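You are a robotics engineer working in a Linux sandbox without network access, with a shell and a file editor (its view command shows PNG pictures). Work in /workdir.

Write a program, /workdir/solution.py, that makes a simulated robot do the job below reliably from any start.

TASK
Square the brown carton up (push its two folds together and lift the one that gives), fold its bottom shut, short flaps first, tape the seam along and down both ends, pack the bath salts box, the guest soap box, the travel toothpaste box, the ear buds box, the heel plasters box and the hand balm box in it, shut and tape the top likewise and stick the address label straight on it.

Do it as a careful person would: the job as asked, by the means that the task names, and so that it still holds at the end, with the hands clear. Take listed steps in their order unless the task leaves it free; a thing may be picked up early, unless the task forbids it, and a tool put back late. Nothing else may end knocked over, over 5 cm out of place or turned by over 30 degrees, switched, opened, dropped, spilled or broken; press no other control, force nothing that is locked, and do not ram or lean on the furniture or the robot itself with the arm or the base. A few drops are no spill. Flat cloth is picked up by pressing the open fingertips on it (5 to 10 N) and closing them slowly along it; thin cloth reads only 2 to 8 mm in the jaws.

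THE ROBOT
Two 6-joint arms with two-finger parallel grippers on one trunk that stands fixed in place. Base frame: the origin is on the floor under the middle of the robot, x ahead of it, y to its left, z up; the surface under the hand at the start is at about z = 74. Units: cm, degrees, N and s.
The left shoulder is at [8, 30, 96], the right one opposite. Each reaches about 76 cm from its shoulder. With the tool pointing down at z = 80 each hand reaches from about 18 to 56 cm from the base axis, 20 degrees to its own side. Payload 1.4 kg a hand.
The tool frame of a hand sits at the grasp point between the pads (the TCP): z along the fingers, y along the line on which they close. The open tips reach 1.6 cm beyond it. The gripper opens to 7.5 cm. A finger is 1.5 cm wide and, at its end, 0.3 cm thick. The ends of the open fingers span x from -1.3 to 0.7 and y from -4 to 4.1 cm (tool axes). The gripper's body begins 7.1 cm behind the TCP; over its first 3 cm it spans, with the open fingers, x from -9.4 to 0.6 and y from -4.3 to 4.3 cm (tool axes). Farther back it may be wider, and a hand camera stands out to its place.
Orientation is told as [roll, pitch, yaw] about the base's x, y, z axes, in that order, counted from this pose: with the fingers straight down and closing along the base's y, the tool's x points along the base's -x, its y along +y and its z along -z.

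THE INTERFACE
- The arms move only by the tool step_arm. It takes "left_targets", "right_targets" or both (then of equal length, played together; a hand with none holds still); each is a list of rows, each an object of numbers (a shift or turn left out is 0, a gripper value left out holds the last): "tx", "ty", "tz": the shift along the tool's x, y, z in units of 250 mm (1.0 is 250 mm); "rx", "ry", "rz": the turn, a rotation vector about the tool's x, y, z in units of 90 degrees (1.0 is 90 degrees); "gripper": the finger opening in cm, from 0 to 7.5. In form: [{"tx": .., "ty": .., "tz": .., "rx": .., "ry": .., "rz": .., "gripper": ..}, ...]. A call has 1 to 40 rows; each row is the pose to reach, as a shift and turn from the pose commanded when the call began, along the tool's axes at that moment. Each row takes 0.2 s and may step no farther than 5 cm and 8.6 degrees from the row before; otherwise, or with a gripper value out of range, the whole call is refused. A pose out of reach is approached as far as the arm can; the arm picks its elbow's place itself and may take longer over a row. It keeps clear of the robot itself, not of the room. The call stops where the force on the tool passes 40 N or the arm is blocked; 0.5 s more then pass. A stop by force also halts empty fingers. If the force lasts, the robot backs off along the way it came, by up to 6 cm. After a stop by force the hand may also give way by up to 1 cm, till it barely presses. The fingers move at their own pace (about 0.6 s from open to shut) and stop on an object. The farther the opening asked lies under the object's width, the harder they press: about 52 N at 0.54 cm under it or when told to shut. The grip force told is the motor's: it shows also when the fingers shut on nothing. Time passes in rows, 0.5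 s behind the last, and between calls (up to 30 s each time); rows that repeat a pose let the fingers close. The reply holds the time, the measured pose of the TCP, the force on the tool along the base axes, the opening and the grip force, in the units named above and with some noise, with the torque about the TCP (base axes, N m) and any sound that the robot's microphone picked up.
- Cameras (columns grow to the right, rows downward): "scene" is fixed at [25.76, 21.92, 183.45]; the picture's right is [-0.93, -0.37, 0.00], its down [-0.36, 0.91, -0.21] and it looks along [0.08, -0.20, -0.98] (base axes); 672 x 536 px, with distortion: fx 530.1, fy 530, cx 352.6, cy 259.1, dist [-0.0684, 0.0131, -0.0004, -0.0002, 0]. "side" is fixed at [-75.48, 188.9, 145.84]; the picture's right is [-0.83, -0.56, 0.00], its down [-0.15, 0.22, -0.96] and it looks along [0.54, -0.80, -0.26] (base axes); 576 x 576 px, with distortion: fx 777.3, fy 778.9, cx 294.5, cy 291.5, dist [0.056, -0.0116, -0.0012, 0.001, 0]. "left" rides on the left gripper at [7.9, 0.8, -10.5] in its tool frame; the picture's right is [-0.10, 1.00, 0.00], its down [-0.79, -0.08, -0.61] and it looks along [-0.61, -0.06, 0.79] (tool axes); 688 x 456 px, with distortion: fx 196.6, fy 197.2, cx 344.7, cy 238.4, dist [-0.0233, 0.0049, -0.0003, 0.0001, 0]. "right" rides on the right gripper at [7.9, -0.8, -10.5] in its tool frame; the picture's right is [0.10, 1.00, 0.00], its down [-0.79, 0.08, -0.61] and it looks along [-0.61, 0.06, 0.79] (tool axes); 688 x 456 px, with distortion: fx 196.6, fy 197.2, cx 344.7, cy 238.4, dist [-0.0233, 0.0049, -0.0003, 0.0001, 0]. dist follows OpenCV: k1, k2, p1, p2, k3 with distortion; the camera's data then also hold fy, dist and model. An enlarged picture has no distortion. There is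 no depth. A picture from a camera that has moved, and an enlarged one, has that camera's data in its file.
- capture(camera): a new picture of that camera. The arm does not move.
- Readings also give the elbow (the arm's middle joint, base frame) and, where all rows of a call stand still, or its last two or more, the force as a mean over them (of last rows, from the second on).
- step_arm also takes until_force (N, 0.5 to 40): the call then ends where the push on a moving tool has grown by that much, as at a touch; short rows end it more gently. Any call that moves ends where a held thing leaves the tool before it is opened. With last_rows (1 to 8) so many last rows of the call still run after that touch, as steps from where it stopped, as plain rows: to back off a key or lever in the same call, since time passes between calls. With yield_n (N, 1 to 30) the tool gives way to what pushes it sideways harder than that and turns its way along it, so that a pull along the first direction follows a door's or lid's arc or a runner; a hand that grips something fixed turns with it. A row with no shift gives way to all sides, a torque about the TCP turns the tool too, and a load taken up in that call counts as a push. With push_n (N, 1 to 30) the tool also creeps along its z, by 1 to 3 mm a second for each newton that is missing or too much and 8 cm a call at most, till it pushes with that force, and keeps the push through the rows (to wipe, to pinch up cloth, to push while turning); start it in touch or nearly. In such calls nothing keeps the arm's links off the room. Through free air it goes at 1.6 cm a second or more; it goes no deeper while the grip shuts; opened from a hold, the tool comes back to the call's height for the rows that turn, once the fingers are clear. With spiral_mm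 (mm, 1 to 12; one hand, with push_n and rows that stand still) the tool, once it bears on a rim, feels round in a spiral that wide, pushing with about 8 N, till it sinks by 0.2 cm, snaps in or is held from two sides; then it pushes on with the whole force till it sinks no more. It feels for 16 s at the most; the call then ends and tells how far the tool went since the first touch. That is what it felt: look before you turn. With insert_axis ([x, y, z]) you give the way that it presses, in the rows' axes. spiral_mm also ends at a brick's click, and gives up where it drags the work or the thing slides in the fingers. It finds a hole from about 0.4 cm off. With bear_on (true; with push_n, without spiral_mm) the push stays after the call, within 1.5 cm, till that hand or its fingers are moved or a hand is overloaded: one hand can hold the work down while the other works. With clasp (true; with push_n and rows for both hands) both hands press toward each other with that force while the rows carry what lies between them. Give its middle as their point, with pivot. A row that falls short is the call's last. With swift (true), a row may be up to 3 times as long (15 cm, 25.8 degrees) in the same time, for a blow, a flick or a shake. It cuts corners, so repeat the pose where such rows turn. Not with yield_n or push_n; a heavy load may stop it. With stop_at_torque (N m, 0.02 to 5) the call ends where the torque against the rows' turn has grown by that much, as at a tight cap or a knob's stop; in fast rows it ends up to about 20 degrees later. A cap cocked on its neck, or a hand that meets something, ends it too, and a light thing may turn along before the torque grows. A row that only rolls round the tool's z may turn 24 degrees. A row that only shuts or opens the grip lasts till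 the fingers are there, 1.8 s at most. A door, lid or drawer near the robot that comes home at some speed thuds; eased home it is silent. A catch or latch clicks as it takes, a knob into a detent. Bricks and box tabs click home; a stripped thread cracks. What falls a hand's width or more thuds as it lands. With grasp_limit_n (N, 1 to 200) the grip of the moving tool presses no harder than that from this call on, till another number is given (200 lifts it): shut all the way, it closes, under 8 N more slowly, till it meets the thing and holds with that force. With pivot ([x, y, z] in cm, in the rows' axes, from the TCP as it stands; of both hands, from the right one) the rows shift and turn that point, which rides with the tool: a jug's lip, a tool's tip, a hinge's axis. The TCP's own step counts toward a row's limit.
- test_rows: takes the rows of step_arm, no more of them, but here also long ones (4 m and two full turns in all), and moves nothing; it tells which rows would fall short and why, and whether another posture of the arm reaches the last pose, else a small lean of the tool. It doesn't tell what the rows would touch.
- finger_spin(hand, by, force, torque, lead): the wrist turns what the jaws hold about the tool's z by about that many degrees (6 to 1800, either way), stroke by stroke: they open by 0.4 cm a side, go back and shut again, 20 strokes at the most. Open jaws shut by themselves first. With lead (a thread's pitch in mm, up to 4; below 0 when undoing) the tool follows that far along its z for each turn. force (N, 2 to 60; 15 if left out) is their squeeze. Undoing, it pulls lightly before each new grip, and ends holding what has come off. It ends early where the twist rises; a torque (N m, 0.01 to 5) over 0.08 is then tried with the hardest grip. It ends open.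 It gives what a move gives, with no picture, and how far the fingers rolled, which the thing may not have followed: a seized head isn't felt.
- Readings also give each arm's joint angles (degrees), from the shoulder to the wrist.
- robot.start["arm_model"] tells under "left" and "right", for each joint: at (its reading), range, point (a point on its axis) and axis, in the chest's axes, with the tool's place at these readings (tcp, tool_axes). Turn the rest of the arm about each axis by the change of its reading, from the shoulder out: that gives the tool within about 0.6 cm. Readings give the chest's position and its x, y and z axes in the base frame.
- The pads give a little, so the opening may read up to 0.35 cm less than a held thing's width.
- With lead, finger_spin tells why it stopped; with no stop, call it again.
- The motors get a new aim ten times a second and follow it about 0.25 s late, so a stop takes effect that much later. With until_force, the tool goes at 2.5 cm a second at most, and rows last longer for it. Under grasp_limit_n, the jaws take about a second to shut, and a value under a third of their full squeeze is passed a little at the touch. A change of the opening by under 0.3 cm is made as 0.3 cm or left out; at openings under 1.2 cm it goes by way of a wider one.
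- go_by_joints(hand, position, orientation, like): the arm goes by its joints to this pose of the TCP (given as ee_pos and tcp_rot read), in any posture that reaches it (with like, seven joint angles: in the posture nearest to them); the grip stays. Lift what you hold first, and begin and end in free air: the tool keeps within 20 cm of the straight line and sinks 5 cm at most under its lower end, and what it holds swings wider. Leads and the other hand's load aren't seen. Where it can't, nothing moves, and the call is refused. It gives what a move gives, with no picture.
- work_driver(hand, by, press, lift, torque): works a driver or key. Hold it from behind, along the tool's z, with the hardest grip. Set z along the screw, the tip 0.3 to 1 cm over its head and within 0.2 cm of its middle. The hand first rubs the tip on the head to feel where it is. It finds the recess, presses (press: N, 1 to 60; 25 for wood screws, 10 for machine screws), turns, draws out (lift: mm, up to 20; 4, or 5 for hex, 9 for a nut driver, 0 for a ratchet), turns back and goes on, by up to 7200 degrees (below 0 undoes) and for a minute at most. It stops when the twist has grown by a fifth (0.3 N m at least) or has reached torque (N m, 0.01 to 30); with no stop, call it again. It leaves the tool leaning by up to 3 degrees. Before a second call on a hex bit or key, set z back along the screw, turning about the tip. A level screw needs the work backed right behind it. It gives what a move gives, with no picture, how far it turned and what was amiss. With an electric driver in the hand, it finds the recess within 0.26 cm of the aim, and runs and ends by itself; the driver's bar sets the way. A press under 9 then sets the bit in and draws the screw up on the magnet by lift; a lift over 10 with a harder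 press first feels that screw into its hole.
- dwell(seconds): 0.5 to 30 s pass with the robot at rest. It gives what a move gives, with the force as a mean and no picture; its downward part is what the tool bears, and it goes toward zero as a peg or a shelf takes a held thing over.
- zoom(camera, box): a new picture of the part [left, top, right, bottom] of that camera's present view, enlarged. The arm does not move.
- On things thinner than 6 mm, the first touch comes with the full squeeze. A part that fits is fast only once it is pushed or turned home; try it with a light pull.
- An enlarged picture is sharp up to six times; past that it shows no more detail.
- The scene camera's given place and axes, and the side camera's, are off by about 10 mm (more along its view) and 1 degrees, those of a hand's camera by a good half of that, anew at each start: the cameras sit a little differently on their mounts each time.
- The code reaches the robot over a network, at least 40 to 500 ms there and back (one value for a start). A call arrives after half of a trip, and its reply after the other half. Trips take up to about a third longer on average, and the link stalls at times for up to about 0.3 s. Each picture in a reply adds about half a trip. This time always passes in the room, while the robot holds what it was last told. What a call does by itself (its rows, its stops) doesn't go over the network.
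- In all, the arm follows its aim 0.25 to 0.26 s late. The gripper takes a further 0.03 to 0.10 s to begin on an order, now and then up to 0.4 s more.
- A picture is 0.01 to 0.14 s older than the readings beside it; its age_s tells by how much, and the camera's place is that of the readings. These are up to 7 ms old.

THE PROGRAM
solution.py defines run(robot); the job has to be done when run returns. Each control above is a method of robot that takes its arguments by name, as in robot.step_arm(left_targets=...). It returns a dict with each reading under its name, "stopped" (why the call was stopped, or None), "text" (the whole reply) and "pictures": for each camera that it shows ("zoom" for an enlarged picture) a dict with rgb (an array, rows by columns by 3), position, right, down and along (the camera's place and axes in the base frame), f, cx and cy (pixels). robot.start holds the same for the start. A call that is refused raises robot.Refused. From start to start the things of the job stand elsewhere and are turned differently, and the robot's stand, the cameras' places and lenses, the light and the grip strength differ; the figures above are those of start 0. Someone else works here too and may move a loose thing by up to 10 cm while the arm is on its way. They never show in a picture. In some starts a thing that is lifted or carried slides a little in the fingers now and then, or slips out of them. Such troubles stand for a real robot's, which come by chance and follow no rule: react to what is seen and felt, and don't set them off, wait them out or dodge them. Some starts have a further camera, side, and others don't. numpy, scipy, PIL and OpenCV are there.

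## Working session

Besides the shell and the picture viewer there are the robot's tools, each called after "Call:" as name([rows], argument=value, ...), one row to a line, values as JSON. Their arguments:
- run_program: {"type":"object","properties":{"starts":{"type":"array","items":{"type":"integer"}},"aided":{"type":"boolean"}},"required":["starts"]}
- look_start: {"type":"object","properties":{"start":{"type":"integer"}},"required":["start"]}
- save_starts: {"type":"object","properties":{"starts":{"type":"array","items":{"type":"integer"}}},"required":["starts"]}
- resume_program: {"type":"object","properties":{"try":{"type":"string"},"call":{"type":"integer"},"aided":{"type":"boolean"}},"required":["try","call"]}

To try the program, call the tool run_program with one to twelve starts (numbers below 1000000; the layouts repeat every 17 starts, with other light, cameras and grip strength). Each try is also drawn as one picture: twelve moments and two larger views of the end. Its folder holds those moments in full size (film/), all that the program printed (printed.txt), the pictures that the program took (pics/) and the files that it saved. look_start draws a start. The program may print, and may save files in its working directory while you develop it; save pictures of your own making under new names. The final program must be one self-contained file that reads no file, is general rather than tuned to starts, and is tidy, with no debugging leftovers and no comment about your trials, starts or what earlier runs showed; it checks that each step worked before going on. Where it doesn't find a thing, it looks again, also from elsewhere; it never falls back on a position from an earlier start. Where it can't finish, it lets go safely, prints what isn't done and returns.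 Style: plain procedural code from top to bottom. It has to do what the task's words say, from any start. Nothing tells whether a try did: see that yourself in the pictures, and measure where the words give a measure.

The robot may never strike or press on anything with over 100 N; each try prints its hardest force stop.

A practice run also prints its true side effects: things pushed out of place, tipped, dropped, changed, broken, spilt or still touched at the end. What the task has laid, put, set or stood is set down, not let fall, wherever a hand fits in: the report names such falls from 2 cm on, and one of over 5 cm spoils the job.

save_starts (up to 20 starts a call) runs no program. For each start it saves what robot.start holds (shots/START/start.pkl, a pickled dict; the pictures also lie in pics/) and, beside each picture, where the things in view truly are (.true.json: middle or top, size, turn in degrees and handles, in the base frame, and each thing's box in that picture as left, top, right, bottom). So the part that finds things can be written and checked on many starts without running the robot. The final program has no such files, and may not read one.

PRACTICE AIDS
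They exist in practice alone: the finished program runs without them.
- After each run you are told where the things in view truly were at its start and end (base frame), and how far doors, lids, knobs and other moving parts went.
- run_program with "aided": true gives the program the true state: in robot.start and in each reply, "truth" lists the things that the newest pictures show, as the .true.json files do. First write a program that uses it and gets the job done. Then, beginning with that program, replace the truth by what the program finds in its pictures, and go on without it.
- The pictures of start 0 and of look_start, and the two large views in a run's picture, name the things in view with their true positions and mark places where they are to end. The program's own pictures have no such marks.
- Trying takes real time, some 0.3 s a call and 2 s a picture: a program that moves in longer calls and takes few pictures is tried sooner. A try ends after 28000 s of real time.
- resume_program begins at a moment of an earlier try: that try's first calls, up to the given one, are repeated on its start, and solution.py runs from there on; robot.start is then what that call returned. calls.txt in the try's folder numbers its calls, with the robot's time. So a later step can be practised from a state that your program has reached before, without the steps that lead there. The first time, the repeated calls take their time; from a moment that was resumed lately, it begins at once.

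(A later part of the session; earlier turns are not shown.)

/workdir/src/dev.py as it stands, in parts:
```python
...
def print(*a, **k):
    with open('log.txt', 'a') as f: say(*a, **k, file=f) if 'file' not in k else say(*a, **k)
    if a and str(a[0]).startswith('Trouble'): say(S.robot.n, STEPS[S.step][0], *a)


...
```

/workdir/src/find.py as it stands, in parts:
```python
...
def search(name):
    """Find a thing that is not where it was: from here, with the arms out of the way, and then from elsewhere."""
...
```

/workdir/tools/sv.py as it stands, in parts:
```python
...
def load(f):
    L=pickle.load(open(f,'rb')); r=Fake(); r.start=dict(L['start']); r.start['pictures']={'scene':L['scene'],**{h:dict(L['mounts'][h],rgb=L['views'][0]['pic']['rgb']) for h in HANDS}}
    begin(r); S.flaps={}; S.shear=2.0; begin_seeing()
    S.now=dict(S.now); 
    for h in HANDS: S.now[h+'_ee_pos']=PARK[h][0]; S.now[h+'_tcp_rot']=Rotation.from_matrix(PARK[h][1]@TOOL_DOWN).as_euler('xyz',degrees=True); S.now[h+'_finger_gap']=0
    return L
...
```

```bash
cd /workdir && python3 - <<'E'
import re,glob
for f in sorted(glob.glob('runs/110_start*/log.txt'))+sorted(glob.glob('runs/104_start*/log.txt')):
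    L=open(f).read().split('\n'); last=None; lastback=None
    for i,l in enumerate(L):
        if 'TRACK true' in l: 
            last=l
        if re.search(r'th=\d.* \[',l) and 'TRACK' not in l: lastback=l
        if 'on top roller' in l:
            fl=' '.join(re.findall(r'\b[bf][bt]=-?\d+',last.split('|')[0]))
            print(f[5:16],fl,'|',last.split('|')[-1][:60],'|',re.findall(r'\[[^\]]*\] -?[\d.]+',lastback)[-1:], l[4:].replace('on top roller',''))
E
cat src/fold.py | sed -n 150,292p
```

```text
110_start17 bb=33 fb=53 |  seen (0.0,-0.1,-0.0) hd 0.1 sh -0  0.79 | ['[46.4, -13.5, 86.6] -26.0']  [-8.   0.2 -0. ] b=11 C [46.0, -14.5, 86.6] -26.0
110_start17 bt=53 ft=34 |  seen (-0.0,-0.1,-0.0) hd 0.0 sh 1 rt-4 0.77 | ['[52.5, -1.1, 79.2] -27.0']  [-8.   0.2 -0.1] b=11 C [52.5, -1.0, 79.2] -27.0
110_start19 bb=32 fb=53 |  seen (0.1,-0.1,-0.0) hd -0.1 sh 0  0.83 | ['[46.4, -13.4, 86.6] -27.0']  [-7.8  0.1 -0. ] b=11 C [46.1, -14.2, 86.6] -28.0
110_start19 bb=53 fb=53 |  seen (0.1,-0.2,-0.0) hd -0.2 sh -0 bb+37 fb+37 0.79 | ['[47.6, -14.4, 86.6] -31.0']  [-8.   0.1 -0. ] b=11 C [47.6, -14.4, 86.6] -31.0
110_start19 bt=53 ft=33 |  seen (-0.0,-0.0,-0.0) hd 0.1 sh 0 lt-3 rt-3 0.87 | ['[52.4, -1.2, 79.2] -30.0']  [-8.2 -0.2  0.1] b=11 C [52.4, -1.2, 79.2] -30.0
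110_start21 bb=34 fb=53 |  seen (-0.1,0.0,-0.0) hd -0.2 sh 0  0.81 | ['[46.2, -13.2, 86.6] -27.0']  [-11.9   1.   -0.7] b=15 C [45.4, -15.1, 86.6] -27.0
110_start22 bb=34 fb=53 |  seen (-0.0,-0.0,-0.0) hd 0.4 sh -1 lb+5 rb+6 0.9 | ['[46.3, -14.0, 86.6] -26.0']  [-8.2  0.2  0.1] b=11 C [46.1, -14.8, 86.6] -27.0
110_start22 bt=53 ft=34 |  seen (0.0,-0.0,-0.0) hd 0.2 sh 1 lt-10 0.83 | ['[52.6, -1.6, 79.2] -28.0']  [-8.3 -0.1  0.3] b=11 C [52.5, -1.5, 79.2] -28.0
110_start23 bb=32 fb=53 |  seen (0.0,-0.4,-0.0) hd -0.1 sh -0  0.93 | ['[46.2, -13.6, 86.6] -26.0']  [-8.   0.1  0. ] b=11 C [46.1, -14.4, 86.6] -26.0
110_start23 bt=53 ft=34 |  seen (0.0,-0.3,-0.0) hd 0.1 sh 1  0.86 | ['[52.4, -1.0, 79.2] -28.0']  [-8.2 -0.1  0.1] b=11 C [52.3, -0.9, 79.2] -27.0
110_start24 bb=34 fb=53 |  seen (0.1,0.2,-0.0) hd 0.2 sh 0 lb+4 0.88 | ['[46.1, -14.3, 86.6] -26.0']  [-11.1   0.9  -0.6] b=14 C [45.7, -15.7, 86.6] -26.0
110_start25 bb=31 fb=53 |  seen (0.2,-0.0,-0.0) hd 0.1 sh -0 lb+4 rb+5 0.88 | ['[46.2, -13.7, 86.6] -26.0']  [-7.9  0.1  0.1] b=11 C [45.9, -14.7, 86.6] -27.0
110_start25 bt=53 ft=33 |  seen (0.1,0.0,-0.0) hd 0.1 sh 1 lt-10 0.79 | ['[52.6, -1.3, 79.2] -27.0']  [-7.8  0.2 -0. ] b=11 C [52.5, -1.2, 79.2] -27.0
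110_start26 bb=32 fb=53 |  seen (0.1,-0.0,-0.0) hd 0.1 sh -0  0.89 | ['[46.7, -13.6, 86.6] -25.0']  [-7.9  0.2 -0. ] b=10 C [46.2, -14.6, 86.6] -26.0
110_start26 bt=53 ft=32 |  seen (0.2,0.0,-0.0) hd 0.3 sh 1 lt-10 0.85 | ['[52.6, -1.4, 79.2] -27.0']  [-7.9  0.1  0.1] b=11 C [52.5, -1.2, 79.2] -27.0
110_start27 bb=32 fb=53 |  seen (0.1,-0.2,-0.0) hd 0.1 sh -0 lb-3 0.79 | ['[44.6, -13.4, 86.6] -25.0']  [-11.2   0.8  -0.3] b=15 C [44.1, -14.4, 86.6] -27.0
110_start28 bb=32 fb=53 |  seen (0.1,0.2,-0.0) hd -0.1 sh 0 lb+4 rb+6 0.88 | ['[46.0, -14.1, 86.6] -27.0']  [-8.1  0.1  0. ] b=11 C [45.9, -14.7, 86.6] -27.0
110_start28 bt=53 ft=32 |  seen (0.1,0.2,-0.0) hd -0.0 sh 1 lt-10 rt-3 0.77 | ['[52.6, -1.4, 79.2] -27.0']  [-7.8  0.3 -0. ] b=11 C [52.6, -1.4, 79.2] -27.0
110_start31 bb=33 fb=53 |  seen (0.0,-0.1,-0.0) hd 0.2 sh -0  0.95 | ['[46.2, -13.4, 86.6] -26.0']  [-11.4   0.8  -0.5] b=15 C [45.6, -15.1, 86.6] -27.0
104_start1/ bb=33 fb=53 |  seen (0.0,-0.2,-0.0) hd -0.0 sh 0  0.91 | ['[46.2, -13.2, 86.6] -27.0']  [-8.   0.   0.1] b=11 C [45.7, -14.3, 86.6] -27.0
104_start1/ bb=90 fb=90 |  seen (0.0,-0.4,-0.0) hd 0.2 sh -0  0.83 | ['[45.8, -14.2, 86.6] -27.0']  [-8.   0.1  0.1] b=11 C [45.9, -14.5, 86.6] -27.0
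104_start1/ bb=90 fb=90 |  seen (0.0,-0.4,-0.0) hd 0.3 sh -0  0.81 | ['[46.0, -14.4, 86.6] -27.0']  [-8.   0.1  0.1] b=11 C [46.1, -14.7, 86.6] -26.0
104_start1/ bb=90 fb=90 |  seen (0.0,-0.4,-0.0) hd 0.1 sh -0  0.85 | ['[46.2, -14.6, 86.6] -26.0']  [-8.2  0.1  0.1] b=11 C [46.3, -15.0, 86.6] -26.0
104_start14 bb=33 fb=53 |  seen (0.0,-0.3,-0.0) hd 0.0 sh 0 lb+5 rb+7 0.84 | ['[46.0, -13.6, 86.6] -27.0']  [-8.2  0.1  0.1] b=11 C [46.2, -14.2, 86.6] -27.0
104_start14 bb=90 fb=90 |  seen (0.1,-0.4,-0.0) hd 0.5 sh 0  0.77 | ['[46.4, -14.5, 86.6] -25.0']  [-8.3  0.1  0.1] b=11 C [46.5, -14.8, 86.6] -25.0
104_start14 bt=53 ft=32 |  seen (0.0,-0.2,-0.0) hd 0.1 sh 0 lt-9 0.82 | ['[52.3, -1.3, 79.2] -29.0']   [-7.9  0.1  0. ] b=11 C [52.2, -1.2, 79.2] -28.0
104_start14 bt=90 ft=90 |  seen (0.0,-0.2,-0.0) hd 0.2 sh -0  0.71 | ['[52.2, -1.2, 79.2] -28.0']   [-7.9  0.1  0.1] b=10 C [52.2, -1.2, 79.2] -28.0
104_start14 bt=90 ft=90 |  seen (-0.0,-0.2,-0.0) hd 0.2 sh -0  0.71 | ['[52.2, -1.2, 79.2] -28.0']   [-7.9 -0.   0.1] b=11 C [52.2, -1.2, 79.2] -28.0
104_start14 bt=90 ft=90 |  seen (0.0,-0.2,-0.0) hd 0.1 sh -0  0.71 | ['[52.2, -1.2, 79.2] -28.0']   [-8.1  0.1  0.1] b=11 C [52.2, -1.2, 79.2] -28.0
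    fork_flap("left", faces["left"], end, paths["left"], pinch)
    dbg(fl('left'))
    move(paths["left"][:2:-1] + [shifted(paths["left"][3], 3 * Z)], [pinch], step=1.5)
    note_flaps([faces["left"]], end, 45.0)
    backing, also = best_touch("left", stop, out, np.vstack([body_balls("right", pose, hand_balls(FORK)) for pose in paths["right"]]))
    dbg("backing", also, desc("left", backing))
    fingers(left=0)
    go("left", shifted(backing, 2.5 * out))
    move([backing], step=0.8)
    fork_flap("right", faces["right"], end, paths["right"], backing)
    dbg(fl('right'))
    move([backing, shifted(backing, 2.5 * out)], paths["right"][:2:-1] + [shifted(paths["right"][3], 3 * Z)], step=1.5)
    note_flaps([faces["right"]], end, 45.0)


OVERBEND = (20, 55, 90, 120, 148)


def plan_overbend(end):
    """For each hand the poses that press its short flap deep into the carton, and the least margin."""
    faces = faces_for_hands(SHORT_FACES)
    blocks = room(*[(face, end) for face in SHORT_FACES])
    rivals = [ghost(flap_spot(faces["right"], end, angle)[0], outward(faces["right"])) for angle in OVERBEND]
    paths, margins = {}, {}
    for hand in 2 * HANDS:
        face = faces[hand]
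        paths[hand], margins[hand] = smoothest(hand, [
            touches(hand, *flap_spot(face, end, angle, 5.0 + (angle < 60)), flap_blocks(face, end, max(angle, 40)), blocks, rival)
            for angle, rival in zip(OVERBEND, rivals)])
        rivals = [body_balls(hand, pose, hand_balls(0, 1.0)) for pose in paths[hand]]
    return paths, min(margins.values())


def overbend_short_flaps(end):
    """Press both short flaps in so far and so long that they spring back to about level."""
    faces = faces_for_hands(SHORT_FACES)
    paths, least = plan_overbend(end)
    dbg("overbend", least.round(1), *[desc(h, paths[h][k]) for h in HANDS for k in (0, -1)])
    fingers(left=0, right=0)
    for hand in HANDS:
        go(hand, paths[hand][0])
    move(**{hand: [with_tip(pose, -min(3, angle / 30) * flap_spot(faces[hand], end, angle)[1])
                   for pose, angle in zip(paths[hand], OVERBEND)] for hand in HANDS}, step=1.0)
    rest(20)
    dbg(fl("held"))
    move(**{hand: paths[hand][::-1] for hand in HANDS}, step=1.5)
    note_flaps(SHORT_FACES, end, 90.0)


def side_touches(spot, normal, touched, blocks, rival):
    """The right hand touches a long side with both fingers, side by side, so that the carton cannot swivel."""
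    R = aim(heading_of(seam_direction()) - 90, np.arange(30, 80, 5), np.zeros(10))
    return touches("right", spot, normal, touched, blocks, rival, R, SPREAD)


def plan_long_breaks(end):
    """The left hand's pinch and poses for the far flap, the right one's for the near flap and wall, and the least margin."""
    faces = faces_for_hands(LONG_FACES)
    far, near = faces["left"], faces["right"]
    stop, out = flap_spot(near, end, 0, -0.8)
    pinch, far_path, least = plan_fork("left", far, end, ghost(stop, 3 * out))
    rival = body_balls("left", pinch, hand_balls(0))
    _, near_path, also = plan_fork("right", near, end, rival, (-16, -24, -32), (-16, -24, -32))
    blocks = room("walls", *folded_with(near, end))
    backing, third = smoothest("right", [side_touches(stop + d * out, out, room(), blocks, rival) for d in (2.5, 0)])
    return pinch, far_path, near_path, backing, min(least, also, third)


def break_long_flaps(end):
    """Fold each long flap down and hold it till its crease gives; they spring back about half way."""
    faces = faces_for_hands(LONG_FACES)
    pinch, far_path, near_path, backing, least = plan_long_breaks(end)
    dbg("break long", least.round(1), desc("left", pinch), desc("left", far_path[-1]), desc("right", near_path[0]), desc("right", near_path[-1]), desc("right", backing[1]))
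    fingers(left=5, right=FORK)
    go("left", shifted(pinch, OVER_FLAP - INTO_PINCH))
    go("right", shifted(near_path[0], OVER_FLAP + outward(faces["right"])))
    stayed("carton")
    move([pinch], [shifted(near_path[0], outward(faces["right"]))], step=1.0)
    fingers(5, left=0)
    pinched("left")
    fork_flap("right", faces["right"], end, near_path, pinch)
    move([pinch], [with_tip(near_path[-1], -8 * Z)])
    rest(15)
    move(right=near_path[:0:-1], step=1.5)
    dbg(fl("back"))
    note_flaps([faces["right"]], end, 53.0)
    fingers(right=SPREAD)
    go("right", backing[0])
    move(right=backing[1:], step=0.8)
    fork_flap("left", faces["left"], end, far_path[:5], backing[1])
    move([far_path[3], far_path[2], shifted(far_path[2], 4 * Z)], backing[::-1], step=1.5)
    note_flaps([faces["left"]], end, 37.0)


def pinches(depth, alongs=(0.0,)):
    """Ways to pinch a flap, in its own frame: anywhere along it, slanted within its plane and either way round."""
    along, slant, flip = grid(alongs, range(-60, 61, 6), (1, -1))
    c, s = cos_sin(slant)
    return vec(along, FLAP - depth, 0), tool(vec(s, -c, 0), vec(0, 0, flip))


def carry_by_short_flaps(end, target):
    """Pinch both short flaps, set the carton down at a pose and pull it square."""
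    faces = faces_for_hands(SHORT_FACES)
    start, grips, paths = S.pose["carton"], pinches(1.3), {}
    flaps = lambda hand, t: compose(between(start, target, t), flap_frame(faces[hand], end, 0, S.shear + t * (91 - S.shear)))
    for hand in HANDS:
        own = [one for name, blocks in carton_parts(S.flaps).items() if name != (faces[hand], end) for one in blocks]
        first = compose(flaps(hand, 0), grips)
        margins = np.minimum.reduce([margin(hand, first, hand_balls(5), room((faces[hand], end))), slack(hand, shifted(first, OVER_FLAP - INTO_PINCH)) / 6,
                             margin(hand, compose(flaps(hand, 1), grips), hand_balls(3), room(*CARTON_PARTS) + blocks_at(target, own))])
        k = np.argmax(np.minimum(margins, 2.5) - abs(grips[1][:, 0, 2]))
        paths[hand] = [shifted(compose(flaps(hand, t), pick(grips, k)), 0.5 * Z * (0 < t < 1)) for t in np.linspace(0, 1, 7)]
        dbg('carry', hand, margins[k])
    fingers(left=5, right=5)
    for hand in HANDS:
        go(hand, shifted(paths[hand][0], OVER_FLAP - INTO_PINCH))
    stayed("carton")
    move(**{hand: paths[hand][:1] for hand in HANDS}, step=1.0)
    fingers(5, left=0, right=0)
    pinched(*HANDS)
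    move(**paths, step=1.0, hold=2)
    fingers(left=4, right=4)
    lift(OVER_FLAP - INTO_PINCH, *HANDS)
    note_carton(target, 90.0)


def angles_of(pair, end):
    return np.array([S.flaps.get((face, end), 0.0) for face in pair])


def look_at_flaps(pair, end):
    stand_by(*HANDS)
    track(*[(face, end) for face in pair])
    return angles_of(pair, end)


def fold_short_flaps(end):
    if angles_of(SHORT_FACES, end).min() < 25:
        break_short_flaps(end)
        look_at_flaps(SHORT_FACES, end)
    overbend_short_flaps(end)
    require(look_at_flaps(SHORT_FACES, end).min() > 72, "the short flaps do not stay down")
```

```bash
cd /workdir && sed -n 100,140p runs/110_start19/log.txt | cut -c1-200; cat build.py
```

```text
392 in hand fit 69.8
392 INHAND gun prior [-0.4 -0.7  0.7] seen [-0.4 -0.7  0.3] turned 5.3
394 TRACK true [50.  -7.5 86.6] hd -28 up [ 0.  0. -1.] th 87 bb=32 fb=53 lb=92 rb=91 | prior (-0.0,-0.1,-0.0) hd -0.1 sh 1  | seen (0.1,-0.1,-0.0) hd -0.1 sh 0  0.83
  [call 401 heard: rip]
401 press roller [-11.3   0.3  -5.3] b=7 C [46.1, -14.2, 86.6] -28.0
  [call 402 heard: rip]
405 on top roller [-7.8  0.1 -0. ] b=11 C [46.1, -14.2, 86.6] -28.0
  [call 406 heard: snap]
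411 hold 3.1
416 down roller [12.1 -0.2 -5.8] b=56 C [46.0, -14.3, 86.6] -28.0
417 cut roller [12.3 -0.4 -5.5] b=28 C [46.8, -14.2, 86.6] -27.0
418 cut roller [12.5 -0.6 -5.4] b=22 C [46.9, -14.1, 86.6] -28.0
419 cut roller [12.6 -0.8 -5.1] b=16 C [46.9, -14.0, 86.6] -28.0
433 TRACK true [50.  -8.4 86.6] hd -26 up [ 0.  0. -1.] th 87 fb=53 ft=1 lb=92 rb=91 | prior (0.0,0.8,-0.0) hd -2.1 sh 0 fb+37 | seen (0.1,-0.1,-0.0) hd -0.1 sh -1 fb+37 0.65
434 contrast [4.4 5.6 8.  5.6 7.1] redder [-0.1 -0.1 -1.6 -0.2 -0.1]
440 contrast [0.  0.3 0.2] redder [ 0. -0. -0.]
440 TROUBLE Trouble('the tape does not run down both ends') @ tape_seam:2282 > require:191  th=87.4 fb=53 ft=1 lb=92 rb=91 [47.6, -14.4, 86.6] -31.0 90
Trouble: the tape does not run down both ends
446 TRACK true [51.9 -8.1 86.6] hd -31 up [-0.  0. -1.] th 87 fb=53 ft=1 lb=92 rb=91 | prior (-1.8,-0.5,-0.0) hd 5.7 sh -1 fb+37 | seen (0.1,-0.1,-0.0) hd 0.0 sh -1 fb+37 0.7
449 SEEN trave 0.1,0.1,-0 moved 0.3
451 SEEN gun -0.0,0.1,-0 moved 0.6
455 SEEN gun 0.0,-0.1,1 moved 0.2
462 in hand fit 69.5
462 INHAND gun prior [-0.3 -0.3  0.7] seen [-0.4 -0.1  0.3] turned 1.9
464 TRACK true [51.9 -8.  86.6] hd -31 up [-0. -0. -1.] th 87 bb=53 fb=53 lb=92 rb=91 | prior (0.1,-0.1,-0.0) hd -0.2 sh -1 bb+37 fb+37 | seen (0.1,-0.2,-0.0) hd -0.2 sh -0 bb+37 fb+37 0.79
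  [call 471 heard: rip]
471 press roller [-11.2   0.3  -5.2] b=7 C [47.6, -14.4, 86.6] -31.0
  [call 472 heard: rip]
  [call 475 heard: rip]
475 on top roller [-8.   0.1 -0. ] b=11 C [47.6, -14.4, 86.6] -31.0
  [call 476 heard: rip, rip, rip]
  [call 481 heard: rip, rip, rip, rip]
481 hold 0.5
  [call 486 heard: rip, rip]
486 down roller [12.3 -0.3 -5.6] b=56 C [47.6, -14.4, 86.6] -31.0
  [call 487 heard: snap]
487 cut roller [12.6 -0.6 -5.5] b=27 C [47.7, -14.3, 86.6] -31.0
501 TRACK true [52.  -8.  86.6] hd -31 up [-0.  0. -1.] th 87 fb=90 lb=92 rb=91 | prior (0.0,-0.3,-0.0) hd 0.0 sh -0  | seen (-0.0,-0.1,-0.0) hd -0.0 sh -1  0.79
502 contrast [6.8 6.9 6.6 6.7 6.3] redder [2.  2.1 2.  2.  2. ]
508 contrast [5.9 5.7 6.3] redder [1.9 1.9 2. ]
514 contrast [2.8 2.4 1.5] redder [1.6 1.4 1.3]
#!/usr/bin/env python3
"""build.py exp.py [checkpoint.pkl] -> solution.py (dev build)"""
import sys, os, pickle, base64
parts = [p.strip() for p in open('src/ORDER').read().split()]
src = ''.join(open(f'src/{p}.py').read() for p in parts) + open('src/dev.py').read()
resume = 'None'
if len(sys.argv) > 2:
    raw = open(sys.argv[2], 'rb').read()
    n = pickle.loads(raw)[0]
    print('resume', os.path.dirname(sys.argv[2]), 'call', n)
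    resume = f'__import__("base64").b64decode({base64.b64encode(raw)!r})'
src += '\n\n' + open(sys.argv[1]).read()
src += f'''

def run(robot):
    resume = {resume}
    dev_begin(robot, resume)
    if not resume:
        dev_cams(robot)
    try:
        main()
    except Exception:
        traceback.print_exc(file=__import__("sys").stdout)
    checkpoint("end")
'''
open('solution.py', 'w').write(src)
compile(src, 'solution.py', 'exec')
```

```bash
cd /workdir && grep -n "TROUBLE\|DONE\|GAVE" runs/110_start20/log.txt | cut -c1-220 | tail -22; echo; grep -n -B3 -A12 "DONE stick the label" runs/110_start22/log.txt | cut -c1-260; echo;  grep -n -A22 "DONE tape the top" runs/110_start17/log.txt | cut -c1-260
```

```text
3:DONE find the things cpu 16 == checkpoint 01 at call 64 t=172.9
9:DONE lay the tape gun ready cpu 1 == checkpoint 02 at call 81 t=216.1
20:DONE make room cpu 6 == checkpoint 03 at call 116 t=283.9
45:DONE square the carton up cpu 6 == checkpoint 04 at call 166 t=400.5
51:DONE stand the carton on its top cpu 2 == checkpoint 05 at call 182 t=437.2
56:DONE set the carton square cpu 1 == checkpoint 06 at call 200 t=471.4
66:DONE fold the short bottom flaps cpu 9 == checkpoint 07 at call 253 t=604.0
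74:284 TROUBLE Trouble('the carton has moved') @ fold_long_flaps:2719 > break_long_flaps:1667 > stayed:1344 > require:191  th=None  [46.2, -13.9, 86.6] -27.0 90
80:306 TROUBLE Trouble('the carton has moved') @ fold_long_flaps:2719 > break_long_flaps:1667 > stayed:1344 > require:191  th=None  [46.2, -13.9, 86.6] -27.0 90
86:328 TROUBLE Trouble('the carton has moved') @ fold_long_flaps:2719 > break_long_flaps:1667 > stayed:1344 > require:191  th=None  [46.2, -13.9, 86.6] -27.0 90
91:350 TROUBLE Trouble('the carton is not to be made out') @ fold_long_flaps:2719 > break_long_flaps:1667 > stayed:1342 > relocate:3067 > relocate:1333 > track:3050 > track:1404 > require:191  th=None  [46.2, -13.9, 86.6
97:372 TROUBLE Trouble('the carton has moved') @ fold_long_flaps:2719 > break_long_flaps:1667 > stayed:1344 > require:191  th=None  [46.2, -13.9, 86.6] -27.0 90

306-971 press 1.5 (hd 0 lean 60 q [  8. -51.  39.])
307-983 TRACK true [49.1 -8.3 79.2] hd -27 up [-0. -0.  1.] th 88 bb=90 bt=90 ft=90 lt=90 rt=90 | prior (-0.1,0.1,-0.0) hd -0.0 sh 0  | seen (-0.0,0.1,-0.0) hd 0.4 sh 0  0.83
308-986 label fit 64.3 0.5 [0. 0. 0.]
309:DONE stick the label on cpu 8 == checkpoint 20 at call 986 t=2776.4
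310-988 SEEN gun -0.1,0.1,-1 moved 0.8
311-993 SEEN gun 0.1,0.1,1 moved 0.2
312-996 TROUBLE Trouble('a place is out of reach') @ return_gun:2111 > lay_gun:2077 > go:655 > require:191  th=88.1 lt=90 [52.5, -1.4, 79.2] -27.0 90
313-Trouble: a place is out of reach
314-1009 TRACK true [49.1 -8.3 79.2] hd -27 up [-0. -0.  1.] th 88 bb=90 bt=90 ft=90 lt=90 rt=90 | prior (-0.0,0.1,-0.0) hd 0.4 sh 0  | seen (-0.1,0.1,-0.0) hd 0.3 sh 0  0.77
315-1012 SEEN gun -0.1,0.2,-0 moved 0.2
316-1017 SEEN gun 0.1,0.1,1 moved 0.2
317-1020 TROUBLE Trouble('a place is out of reach') @ return_gun:2111 > lay_gun:2077 > go:655 > require:191  th=88.1 lt=90 [52.5, -1.4, 79.2] -27.0 90
318-Trouble: a place is out of reach
319-1033 TRACK true [49.1 -8.3 79.2] hd -27 up [-0. -0.  1.] th 88 bb=90 bt=90 ft=90 lt=90 rt=90 | prior (-0.1,0.1,-0.0) hd 0.3 sh 0  | seen (-0.1,0.1,-0.0) hd 0.3 sh -0  0.75
320-1036 SEEN gun -0.0,0.2,-0 moved 0.1
321-1041 SEEN gun 0.1,0.1,1 moved 0.2

280:DONE tape the top cpu 4 == checkpoint 19 at call 919 t=2562.7
281-921 SEEN label -0.0,-0.0,1 moved 0.1
282-921 label 2.2 0.0 66.0 90.0
283-926 SEEN label 0.0,-0.0,0 moved 0.0
284-  [call 929 step_arm: stopped in row 2 (left hand): the force on the tool passed its limit a F [0.7, -0.3, -0.2] [0.3, -0.2, -0.4]]
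285-929 TROUBLE Trouble('a move was stopped') @ put_label_on:2745 > take_label:2632 > fingers:371 > play:348  th=87.6 bb=90 bt=90 lt=90 rt=90 [52.5, -1.0, 79.2] -27.0 90
286-Trouble: a move was stopped
287-938 TRACK true [49.2 -8.  79.2] hd -27 up [ 0. -0.  1.] th 88 bb=90 bt=90 lt=90 rt=90 | prior (-0.1,-0.0,-0.0) hd 0.1 sh 0  | seen (-0.0,-0.1,-0.0) hd 0.1 sh 0  0.71
288-982 TROUBLE Trouble('the label is nowhere to be seen') @ put_label_on:2745 > take_label:2616 > relocate:3069 > relocate:1335 > search:1298  th=87.6 bb=90 bt=90 ft=90 lb=90 lt=90 [56.2, -4.8, 79.2] -34.0 90
289-Trouble: the label is nowhere to be seen
290-990 TRACK true [ 52.2 -11.3  79.2] hd -34 up [-0. -0.  1.] th 88 bb=90 bt=90 ft=90 lt=90 rt=90 | prior (-2.9,3.2,-0.0) hd 6.8 sh 0  | seen (0.0,-0.2,-0.0) hd 0.1 sh -0  0.73
291-1032 TROUBLE Trouble('the label is nowhere to be seen') @ put_label_on:2745 > take_label:2616 > relocate:3069 > relocate:1335 > search:1298  th=87.6 bb=90 bt=90 ft=90 lb=90 lt=90 rt=90 [57.8, -6.4, 79.2] -38.0 90
292-Trouble: the label is nowhere to be seen
293-1040 TRACK true [ 53.4 -12.7  79.2] hd -38 up [-0. -0.  1.] th 88 bb=90 bt=90 ft=90 lt=90 rt=90 | prior (-1.2,1.1,0.0) hd 3.8 sh -0  | seen (0.0,-0.1,0.0) hd -0.0 sh -0  0.72
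294-1082 TROUBLE Trouble('the label is nowhere to be seen') @ put_label_on:2745 > take_label:2616 > relocate:3069 > relocate:1335 > search:1298  th=87.6 bb=90 bt=90 ft=90 lb=90 lt=90 rt=90 [58.0, -6.4, 79.2] -38.0 90
295-Trouble: the label is nowhere to be seen
296-1090 TRACK true [ 53.5 -12.7  79.2] hd -38 up [ 0. -0.  1.] th 88 bb=90 bt=90 ft=90 lt=90 rt=90 | prior (-0.1,-0.1,0.0) hd 0.4 sh -0  | seen (0.0,-0.2,0.0) hd 0.1 sh -0  0.73
297-1132 TROUBLE Trouble('the label is nowhere to be seen') @ put_label_on:2745 > take_label:2616 > relocate:3069 > relocate:1335 > search:1298  th=87.6 bb=90 bt=90 ft=90 lb=90 lt=90 rt=90 [57.9, -6.8, 79.2] -38.0 90
298-Trouble: the label is nowhere to be seen
299-1140 TRACK true [ 53.5 -13.1  79.2] hd -37 up [-0. -0.  1.] th 88 bb=90 bt=90 ft=90 lt=90 rt=90 | prior (-0.0,0.3,0.0) hd -0.6 sh -0  | seen (0.0,-0.2,0.0) hd -0.2 sh -0  0.71
300-== checkpoint end at call 1141 t=3259.9
```

```bash
cd /workdir && cat src/label.py; grep -h "^[0-9]* label [0-9]" runs/110_start*/log.txt runs/104_start*/log.txt runs/105*/log.txt; grep -n "label" src/shapes.py src/find.py src/see.py src/plan.py | cut -c1-220; python3 -c "
import json
for t in json.load(open('shots/17/pics/000_scene.true.json')) if True else []:
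    if 'label' in str(t): print(t)
" 2>&1 | cut -c1-400
```

```text
# ---------------------------------------------------------------- the address label

LABEL_PINCH, LABEL_OFF_SEAM = -4.0, 3.8
LABEL_BALLS = np.array([(x, y, -0.3 * (y + 4), 1.5) for x in (-2.5, 2.5) for y in (-1.5, 1.5, 4.5)])


def label_place():
    """The label's pose on the shut carton: beside the seam and along it."""
    along = -seam_direction()
    return S.pose["carton"][0] + (HIGH + WALL / 2) * Z + LABEL_OFF_SEAM * np.cross(Z, along), axes_of(np.cross(along, Z), along, Z)


def take_label():
    """Pinch the end of the label that stands out of the feeder, and draw it off."""
    relocate("label")
    slant, lean, roll = grid(range(-40, 41, 5), (66, 72, 78), (90, -90))
    R = aim(90 + slant, lean, roll)
    grips, pose = (LABEL_PINCH * Y - R @ TIP, R), S.pose["label"]
    stages = [pose, shifted(pose, -11 * pose[1][:, 1] + Z), shifted(label_place(), 1.3 * Z)]
    margins = np.minimum.reduce([slack("left", compose(stage, grips)) / 6 for stage in stages]
                                + [margin("left", compose(stage, grips), hand_balls(3.0, -1.0), room("label")) for stage in stages[:2]])
    k = np.argmax(np.minimum(margins, 1.5) - abs(slant) / 60 + lean / 60)
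    grip = pick(grips, k)
    dbg('label', margins[k], slant[k], lean[k], roll[k])
    fingers(left=3.0)
    go("left", shifted(compose(pose, grip), -5 * pose[1][:, 1]))
    stayed("label")
    pose = S.pose["label"]
    move([compose(pose, grip)], step=0.8, hold=1)
    settle(left=compose(pose, grip))
    fingers(6, left=0)
    S.blocks["feeder"] = S.blocks["label"][1:]
    take_up("left", "label", grip, LABEL_BALLS)
    move([compose(shifted(pose, -back * pose[1][:, 1] + up * Z), grip) for back, up in ((3, 0.3), (11, 1), (13, 8))], step=0.6)
    note("label", pose)
    if still_there("label"):
        empty_hand("left")
        del S.blocks["feeder"]
        raise Trouble("the label stayed on the feeder")
    forget("label")


def stick_label():
    """Lay the label's free end on the carton, press it on, let go of the other end and wipe it all down."""
    target = label_place()
    pose = compose(shifted(target, 1.3 * Z), S.grip["left"])
    go("left", shifted(pose, 6 * Z))
    settle(left=shifted(pose, 6 * Z))
    lift(-6 * Z, "left", step=0.6)
    wipe = [target[1] @ vec(x, y - 2.5, 0) for x, y in ((0, 4.8), (2.4, 4.8), (2.4, -4.8), (0, -4.8), (0, 4.8), (-2.4, 4.8), (-2.4, -4.8))]
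    press, least = best_touch("right", point_of(target, vec(0, 2.5, 0.5)), Z, body_balls("left", pose, hand_balls(2)), wipe)
    dbg('press', least, desc('right', press))
    fingers(right=0)
    go("right", shifted(press, 4 * Z))
    move(right=[press, with_tip(press, -12 * Z)], step=0.6, hold=2)
    let_go("left", target, 1.6)
    del S.blocks["label"]
    move([shifted(pose, -4 * target[1][:, 1]), shifted(pose, -6 * target[1][:, 1] + 7 * Z)], step=0.8)
    spots = [shifted(press, by) for by in wipe]
    holding = press_down([roller_spot(9.5, ROLLER_RADIUS - 0.5) + side * target[1][:, 0] for side in (0, 4, -4)], spots, 20)
    move(right=[with_tip(spot, -6 * Z) for spot in [press] + spots] + [spots[-1], shifted(spots[-1], 4 * Z)], step=0.8)
    ease_off(holding)
    stand_by("right")


def check_label():
    track()
    note("label", label_place())
    fit = snap_to_edges(views_of("label"), ["label"], {"label": 2 * ON_TABLE})["label"]
    del S.blocks["label"]
    dbg('label fit', 100 * fit, angle_between(S.pose["label"][1], label_place()[1]), S.pose['label'][0] - label_place()[0])
    require(fit > 0.5 and angle_between(S.pose["label"][1], label_place()[1]) < 10, "the label does not lie straight on the carton")
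921 label 2.2 0.0 66.0 90.0
1025 label 2.5 0.0 72.0 -90.0
951 label 3.3 0.0 78.0 90.0
918 label 2.2 0.0 72.0 90.0
877 label 1.8 0.0 78.0 90.0
944 label 2.2 -10.0 66.0 -90.0
1181 label 1.9 0.0 78.0 -90.0
src/find.py:24:    "label": thing("white", [LABEL], 81.5, 8, solid=[LABEL, block((0, 2.6, -3.8), (6, 5.9, 3.7))]),
src/find.py:116:HINTS = {"carton": [flat_axes(np.arange(-135, -44, 15.0))], "label": [turn(Z, np.arange(-150, -29, 30.0))],
```

```bash
cd /workdir && cat src/find.py
```

```text
# ---------------------------------------------------------------- finding things and calibrating

def thing(colours, parts, height, width=5.0, round=(), solid=None, anchor=np.zeros(3)):
    """Its colours and parts, the height of its frame, the width and middle of its patch of colour, and the blocks to keep clear of."""
    return SimpleNamespace(colours=colours, parts=parts, height=height, width=width, round=round, solid=solid or parts, anchor=anchor)


def box_thing(size, colours):
    return thing(colours, [block((0, 0, 0), np.array(size) / 2)], TABLE + size[2] / 2)


BOX_SIZES = {"heel plasters box": (7.5, 5.0, 2.4), "travel toothpaste box": (11.5, 3.4, 2.8), "guest soap box": (8.2, 5.2, 3.0),
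             "bath salts box": (8.8, 5.2, 4.0), "hand balm box": (5.6, 4.8, 4.0), "ear buds box": (7.8, 4.8, 3.8)}
BOX_COLOURS = ("red pink", "white green", "purple", "white pink", "yellow", "blue pink")
LABEL = block((0, 0, 0), (3.8, 5.7, 0.02))
THINGS = {
    "carton": thing("brown tape", carton_shape(90.0, (0.0,) * 8), TABLE + 0.62, 25),
    "leaflet": thing("white brown tape", [block((0, -2.95, 0), (21, 0.2, 14.85), turn(X, -26.8))], 87.3),
    "gun": thing("red tape", [block((-9, -1.7, -0.4), (6.35, 1.1, 2.1)), block((3.6, 0.9, 0.1), (5.3, 5.3, 2.4)),
                              block((3.6, 0.9, 2.55), (3.65, 3.65, 0.05)), block((14.17, -5.05, 0.1), (1.2, 1.2, 2.6))], 76.9, 10,
                 round=(1, 2, 3), anchor=vec(3.6, 0.9, 0)),
    "label": thing("white", [LABEL], 81.5, 8, solid=[LABEL, block((0, 2.6, -3.8), (6, 5.9, 3.7))]),
    **{name: box_thing(size, colours) for (name, size), colours in zip(BOX_SIZES.items(), BOX_COLOURS)}}
ON_TABLE = np.array([1.0, 1, 0, 0, 0, 4])
FLAW_SPREAD = {"scene": np.array([0.7, 0.7, 2.0, 0.8, 0.8, 0.8]),
               **{hand: np.array([0.4, 0.4, 0.5, 2.2, 1.5, 3.5, 0.4, 0.4, 1.1, 0.4, 0.4, 0.4, 0.2, 0.25, 0.3, 0.2, 0.4, 0]) for hand in HANDS}}
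UNKNOWN = [block((70, 0, 78), (52, 80, 4.5)), block((75, 0, 90), (15, 60, 14))]
# Postures of the left arm from which its camera sees the table; the right arm takes their mirror images.
SURVEY = np.array([(35, 6, 152, -50, 70, 86), (8, 28, 120, 75, 65, -99), (25, 30, 102, 76, 56, 54), (-45, 44, 74, 77, -19, 73),
                   (-44, 57, 47, 69, -23, 108), (-51, 54, 37, 75, -34, -91), (-64, 14, 158, -75, -27, -99), (-66, -1, 158, -40, -76, 47)], float)


def note(name, pose):
    if name == "carton":
        note_carton(pose)
    else:
        S.pose[name], S.blocks[name] = pose[:2], blocks_at(pose, THINGS[name].solid)


def forget(name):
    if name in S.pose:
        S.former[name] = S.pose.pop(name)
    for key in CARTON_PARTS if name == "carton" else [name]:
        S.blocks.pop(key, None)


def surroundings(name, by=3.0):
    """Points round a thing, that far out."""
    return (corners_of(name)[:, None] + by * vec(*grid((-1, 1), (-1, 1), (-0.3, 0.3)))).reshape(-1, 3)


def without_others(view, name):
    """A view with all known things but one left out."""
    taken = sum((silhouette(view, known, corners_of(known))[0] for known in THINGS if known in S.pose and known != name), np.uint8(~view.free))
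    return SimpleNamespace(**{**vars(view), "free": view.free & (cv2.dilate(taken, np.ones((2, 2))) == 0)})


def colour_votes(views, places, colours):
    """For each place of a grid, in how many views it has one of these colours and in how many it is in sight."""
    votes = 0
    for view in views:
        pixels, depth = project(view.coarse, view_pose(view), places)
        layers = np.dstack([share_of(view, colours) * view.free, view.free])
        votes = votes + cv2.remap(layers, pixels.astype(np.float32), None, cv2.INTER_LINEAR) * (depth > 5)[..., None]
    return votes


def patches(views, name):
    """Places where the views have a patch of a thing's colours."""
    places = vec(*np.meshgrid(np.arange(10, 92), np.arange(-72, 72)), THINGS[name].height)
    votes = colour_votes(views, places, THINGS[name].colours)
    near, wide = (cv2.GaussianBlur(votes[..., 0] / (votes[..., 1] + 0.2), (0, 0), k * THINGS[name].width) for k in (0.35, 1.0))
    peaks = (near - wide == cv2.dilate(near - wide, np.ones((5, 5)))) & (near - wide > 0.04)
    return places[peaks][np.argsort((wide - near)[peaks])[:6]]


def quality_of(views, name):
    quality, in_sight = likeness(views, name)
    return quality @ in_sight / (in_sight.sum() + 0.05)


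def find(name, views, axes=turn(Z, np.arange(0, 180, 30.0)), places=None):
    """Search views for a thing that is turned about one of these ways; gives how well it fits, or 0."""
    whole, views, tries, results = views, [without_others(view, name) for view in views], [], [(0, None)]
    for place, R in itertools.product(patches(views, name) if places is None else places, axes):
        S.pose[name] = place - R @ THINGS[name].anchor, R
        tries.append((outline_score(views, [name]), S.pose[name]))
    starts = []
    for _, S.pose[name] in sorted(tries, key=lambda one: -one[0])[:4]:
        climb(lambda changes: outline_score(views, [name], changes), name, 2 * ON_TABLE)
        starts.append(S.pose[name])
    if name in S.former:
        starts += [(S.former[name][0], turn(Z, by) @ S.former[name][1]) for by in ((0, 90) if name in BOX_SIZES else (0,))]
    for S.pose[name] in starts:
        if quality_of(views, name) > 0.2:
            edges = snap_to_edges(whole, [name], {name: 3 * ON_TABLE}, (1.5, 1.2, 0.8, 0.5, 0.35, 0.35))[name]
            fit = quality_of(views, name) + 2 * edges
            results.append((fit * (fit > 1.3), S.pose[name]))
    fit, pose = max(results, key=lambda one: one[0])
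    S.pose.pop(name, None)
    if fit:
        note(name, pose)
    else:
        forget(name)
    return fit


def flat_axes(heading):
    """The carton's axes when it lies on its front wall with its bottom to the robot."""
    along = toward(heading)
    return axes_of(along, -Z, np.cross(along, -Z))


HINTS = {"carton": [flat_axes(np.arange(-135, -44, 15.0))], "label": [turn(Z, np.arange(-150, -29, 30.0))],
         "leaflet": [turn(Z, vec(-90)), vec(*grid(np.arange(66, 100, 6), np.arange(-30, 31, 10), 87.3))],
         "gun": [turn(Z, np.arange(0, 360, 20.0))]}


RESTING = np.concatenate([turn(Z, np.arange(0, 360, 30.0)) @ R for R in (np.eye(3), turn(X, 180), turn(X, -90), turn(Y, 90))])


def find_all(views):
    """Search views for all things that are not known yet; of the two white boxes, the one that fits better comes first."""
    white = {name: 0 for name in BOX_SIZES if "white" in THINGS[name].colours and name not in S.pose}
    for name in THINGS:
        if name not in S.pose and name not in white:
            find(name, views, *HINTS.get(name, ()))
    for name in white:
        white[name] = find(name, views)
        forget(name)
    for name in sorted(white, key=white.get, reverse=True):
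        find(name, views)


def found():
    return [name for name in THINGS if name in S.pose]


def calibrate(scene_views, hand_views):
    """Fit the flaws of arms and cameras and the places of all things to the views; gives the things that fit badly or are missing."""
    def fit_all(*reaches):
        return snap_to_edges(views, found(), {**FLAW_SPREAD, **{name: 3 * ON_TABLE for name in found()}}, reaches)

    views = scene_views + hand_views
    find_all(scene_views)
    if len(found()) < 3:
        return list(THINGS)
    for hand in HANDS:
        own = [view for view in hand_views if view.camera == hand]
        climb(lambda changes: outline_score(own, found(), changes), hand, np.r_[2, 2, 2, 3, 3, 3, np.zeros(12)], 2)
    shares = fit_all(2.0, 1.6, 1.2, 0.8, 0.5)
    doubtful = ["hand balm box"] + [name for name in THINGS if shares.get(name, 0) < 0.7]
    for _ in range(3):
        for name in doubtful:
            forget(name)
        find_all(views)
        shares = fit_all(1.2, 1.0, 0.8, 0.6, 0.5, 0.35, 0.35)
        doubtful = [name for name in THINGS if shares.get(name, 0) < 0.55]
        if not doubtful:
            break
    dbg(' '.join(f'{k[:2]}{x*100:.0f}' for k, x in shares.items()))
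    return doubtful


def survey_poses(hand):
    return [posture(hand, q) for q in SURVEY]


def survey():
    """Look at the table from above and from both hands, to find the things and the flaws of arms and cameras."""
    for name in THINGS:
        forget(name)
    S.blocks["unknown"] = UNKNOWN
    fingers(left=0, right=0)
    park(*sorted(HANDS, key=lambda hand: -abs(where(hand)[0][1])))
    scene_views, hand_views = shoot("scene"), []
    for hand in HANDS:
        for pose in survey_poses(hand):
            go(hand, pose)
            rest()
            hand_views += shoot(hand)
        park(hand)
    del S.blocks["unknown"]
    missing = [name for name in calibrate(scene_views, hand_views) if name not in S.pose]
    require(not missing, "found no " + ", ".join(missing))
    S.near_edge, S.home = min(corners_of(name)[:, 0].min() for name in THINGS), S.pose["gun"]
    S.seen = carton_state()


def views_of(name):
    """Enlarged views of a thing from all the cameras that face it."""
    return [view for camera in S.wide for view in shoot(camera, surroundings(name))]


def viewpoint(hand, points, normal):
    """A pose from which a hand's camera sees points of a surface as squarely as it can, past its own fingers."""
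    rng, mount, middle = np.random.default_rng(0), true_mount(hand), points.mean(0)
    eyes = middle + rng.uniform(14, 30, (6000, 1)) * unit(normal + 0.5 * Z + rng.normal(0, 0.5, (6000, 3)))
    R = ORIENTATIONS[rng.integers(len(ORIENTATIONS), size=6000)]
    poses = eyes - R @ mount[0], R
    sight = unit(((points[:, None] - eyes)[..., None, :] @ R @ mount[1])[..., 0, :])
    past = (sight[..., 2] > 0.7) & ((sight[..., 1] < -0.15) | (abs(sight[..., 0]) > 0.4))
    poses, facing = pick(poses, past.all(0)), unit(eyes - middle)[past.all(0)] @ normal
    margins = margin(hand, poses, riding(hand), room(), arm_now(other(hand)))
    return pick(poses, np.argmax(np.minimum(margins, 3) + facing))


def handle_votes(views):
    """In how many views the gun's handle is red where it is taken to be, less those in which it is not."""
    places = point_of(S.pose["gun"], vec(np.linspace(-14, -5, 10)[None], -1.7, 1.2))
    return (colour_votes(views, places, "red") @ (2, -1)).mean()


def handle_found(views):
    """The round roll fits any turn of the gun, so turn the gun about it to where the handle is seen."""
    roll, alone, tries = point_of(S.pose["gun"], THINGS["gun"].anchor), [without_others(view, "gun") for view in views], []
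    for R in turn(Z, np.arange(0, 360, 3.0)):
        S.pose["gun"] = roll - R @ THINGS["gun"].anchor, R
        tries.append((handle_votes(alone), S.pose["gun"]))
    votes, S.pose["gun"] = max(tries, key=lambda one: one[0])
    snap_to_edges(views, ["gun"], {"gun": 2 * ON_TABLE})
    return votes > 0.3


def search(name):
    """Find a thing that is not where it was: from here, with the arms out of the way, and then from elsewhere."""
    forget(name)
    views = [view for camera in S.wide for view in shoot(camera)]
    for hand, pose in [(hand, PARK[hand]) for hand in HANDS] + [pair for poses in zip(*map(survey_poses, HANDS)) for pair in zip(HANDS, poses)]:
        if find(name, views, *HINTS.get(name, ())) and (name != "gun" or handle_found(views)):
            return
        if margin(hand, pose, riding(hand), room(), arm_now(other(hand))) > 1:
            go(hand, pose)
            views += shoot(hand) + (shoot("scene") if pose is PARK[hand] else [])
    forget(name)
    raise Trouble(f"the {name} is nowhere to be seen")


def note_box(name, size, pose):
    BOX_SIZES[name], THINGS[name] = size, box_thing(size, THINGS[name].colours)
    wireframe.cache_clear()
    note(name, (pose[0] * (1, 1, 0) + THINGS[name].height * Z, pose[1]))


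def fits_on_some_face(name, views):
    """Try a box on each of its faces, as it may have tumbled."""
    size, pose = BOX_SIZES[name], S.pose[name]
    fits = [(0.72, size, pose)]
    for k, yaw in itertools.product(range(3), (0, 90)):
        note_box(name, (*sorted(np.delete(size, k), reverse=True), size[k]), (pose[0], pose[1] @ turn(Z, yaw)))
        fit = snap_to_edges(views, [name], {name: 2 * ON_TABLE}, (1.5, 1.2, 0.8, 0.5, 0.35, 0.35))[name]
        fits.append((fit + 0.1 * (k == 2), BOX_SIZES[name], S.pose[name]))
    fit, *best = max(fits, key=lambda one: one[0])
    note_box(name, *best)
    dbg('faces', name, np.array([f[0] for f in fits[1:]]) * 10, np.array(BOX_SIZES[name]))
    return fit > 0.72


def still_there(name):
    views = views_of(name)
    fit = snap_to_edges(views, [name], {name: ON_TABLE})[name]
    if name in BOX_SIZES and fit < 0.68 and fits_on_some_face(name, views):
        return True
    return fit > 0.55 and (name != "gun" or handle_votes([without_others(view, name) for view in views]) > -0.2)


def relocate(name):
    """Look anew at a thing that lies on the table; gives the shift and turn by which it was found off."""
    before = S.pose.get(name) or S.former[name]
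    if name == "carton":
        track()
    elif name not in S.pose or not still_there(name):
        search(name)
    return compose(S.pose[name], invert(before))


def stayed(name):
    """Look at a thing that a hand has come near to; gives the small move of it that was seen."""
    before, hands = S.pose[name], dict(S.sent)
    moved_by = relocate(name)
    same = all(S.sent[hand] is hands[hand] for hand in HANDS)
    require(same and norm(S.pose[name][0] - before[0]) < 1.2 and angle_between(S.pose[name][1], before[1]) < 8, f"the {name} has moved")
    return moved_by


def seen_from(hand, name):
    """The move that takes a thing to where the hand over it sees it, which also makes up for that arm's errors."""
    before, spread = S.pose[name], np.array([1.0, 1.0, 0.4, 0, 0, 4])
    views = shoot(hand, surroundings(name))
    if views:
        climb(lambda changes: outline_score(views, [name], changes), name, spread)
        fit, seen = snap_to_edges(views, [name], {name: spread})[name], S.pose[name]
        note(name, before)
        dbg('seen from', hand, fit * 100, seen[0] - before[0], angle_between(seen[1], before[1]))
        if fit > 0.6 and norm(seen[0] - before[0]) < 2.4 and angle_between(seen[1], before[1]) < 8:
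            return compose(seen, invert(before))
    return stayed(name)


def swing_flap(views, flap):
    """Set a flap to the angle at which the views show its edges best."""
    others, now = others_than("carton"), S.flaps.get(flap, 0.0)
    own = wireframe("carton")[1][0] == 3 + CARTON_PARTS.index(flap)

    def support(angle):
        change = np.r_[np.zeros(7), [(angle - now) * (one == flap) for one in FLAPS]]
        profiles = [edge_profiles(view, "carton", {"carton": change}, 0.4, others) for view in views]
        contrast = np.concatenate([contrast[own[k], 4:-4].max(1) for k, _, contrast, _, _ in profiles])
        return (contrast / (contrast + 0.08) - 0.45).sum() - abs(angle - now) / 25

    S.flaps[flap] = max(np.r_[now, np.arange(-10.0, 101, 4)], key=support)


def fit_carton(flaps):
    """How well the carton fits new views of it, and its state."""
    views = views_of("carton")
    climb(lambda changes: outline_score(views, ["carton"], changes), "carton", np.r_[1.5 * ON_TABLE, 6.0])
    snap_to_edges(views, ["carton"], {"carton": np.r_[2 * ON_TABLE, 8.0, np.zeros(8)]}, (1.2, 0.8, 0.5))
    for flap in flaps:
        swing_flap(views, flap)
    spread = np.r_[2 * ON_TABLE, 8.0, [5.0 * (flap in flaps) for flap in FLAPS]]
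    return snap_to_edges(views, ["carton"], {"carton": spread}, (0.5, 0.35, 0.35))["carton"], carton_state()


def track(*flaps):
    """Look anew at the carton: its place, its shear and the angles of these flaps.

    If it is not as expected, search for it on any side: from here, and then with the arms out of the way."""
    expected = carton_state()
    fits = [fit_carton(flaps)]
    for hands in ((), HANDS):
        if max(fit for fit, _ in fits) < 0.6:
            suppose(expected)
            park(*hands)
            views = [view for camera in S.wide for view in shoot(camera)]
            for state in (expected, S.seen):
                suppose(state)
                if find("carton", views, RESTING if S.shear > 55 else flat_axes(np.arange(-180, 0, 15.0))):
                    fits.append(fit_carton(flaps))
    fit, state = max(fits, key=lambda one: one[0])
    suppose(state if fit > 0.45 else expected)
    require(fit > 0.45, "the carton is not to be made out")
    S.seen = state
    return fit


def take_up(hand, name, grip, balls):
    forget(name)
    S.held[hand], S.grip[hand], S.carried[hand] = name, grip, moved(balls, invert(grip))


def empty_hand(hand):
    for table in (S.grip, S.carried, S.load):
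        table.pop(hand, None)
    return S.held.pop(hand)


def let_go(hand, pose, opening):
    """Open the fingers from the thing that they have set down at this pose."""
    note(empty_hand(hand), pose)
    fingers(**{hand: opening}, grasp_limit_n=200)


def look_in_hand(hand):
    """Measure how a thing sits in the hand that holds it."""
    name, before = S.held[hand], S.grip[hand]
    require(gap(hand) > 1.2, f"the {name} has slipped out")
    S.pose[name] = compose(where(hand), invert(before))
    views, spread = views_of(name), np.array([0.6, 0.6, 0.6, 4, 4, 4])
    fit = snap_to_edges(views, [name], {name: spread})[name]
    if fit < 0.6:
        climb(lambda changes: outline_score(views, [name], changes), name, 2 * spread)
        fit = snap_to_edges(views, [name], {name: spread})[name]
    dbg('in hand fit', 100 * fit)
    if fit > 0.5:
        S.grip[hand] = compose(invert(S.pose[name]), where(hand))
        S.carried[hand] = moved(moved(S.carried[hand], before), invert(S.grip[hand]))
    del S.pose[name]
    S.blocks.pop(name, None)
```

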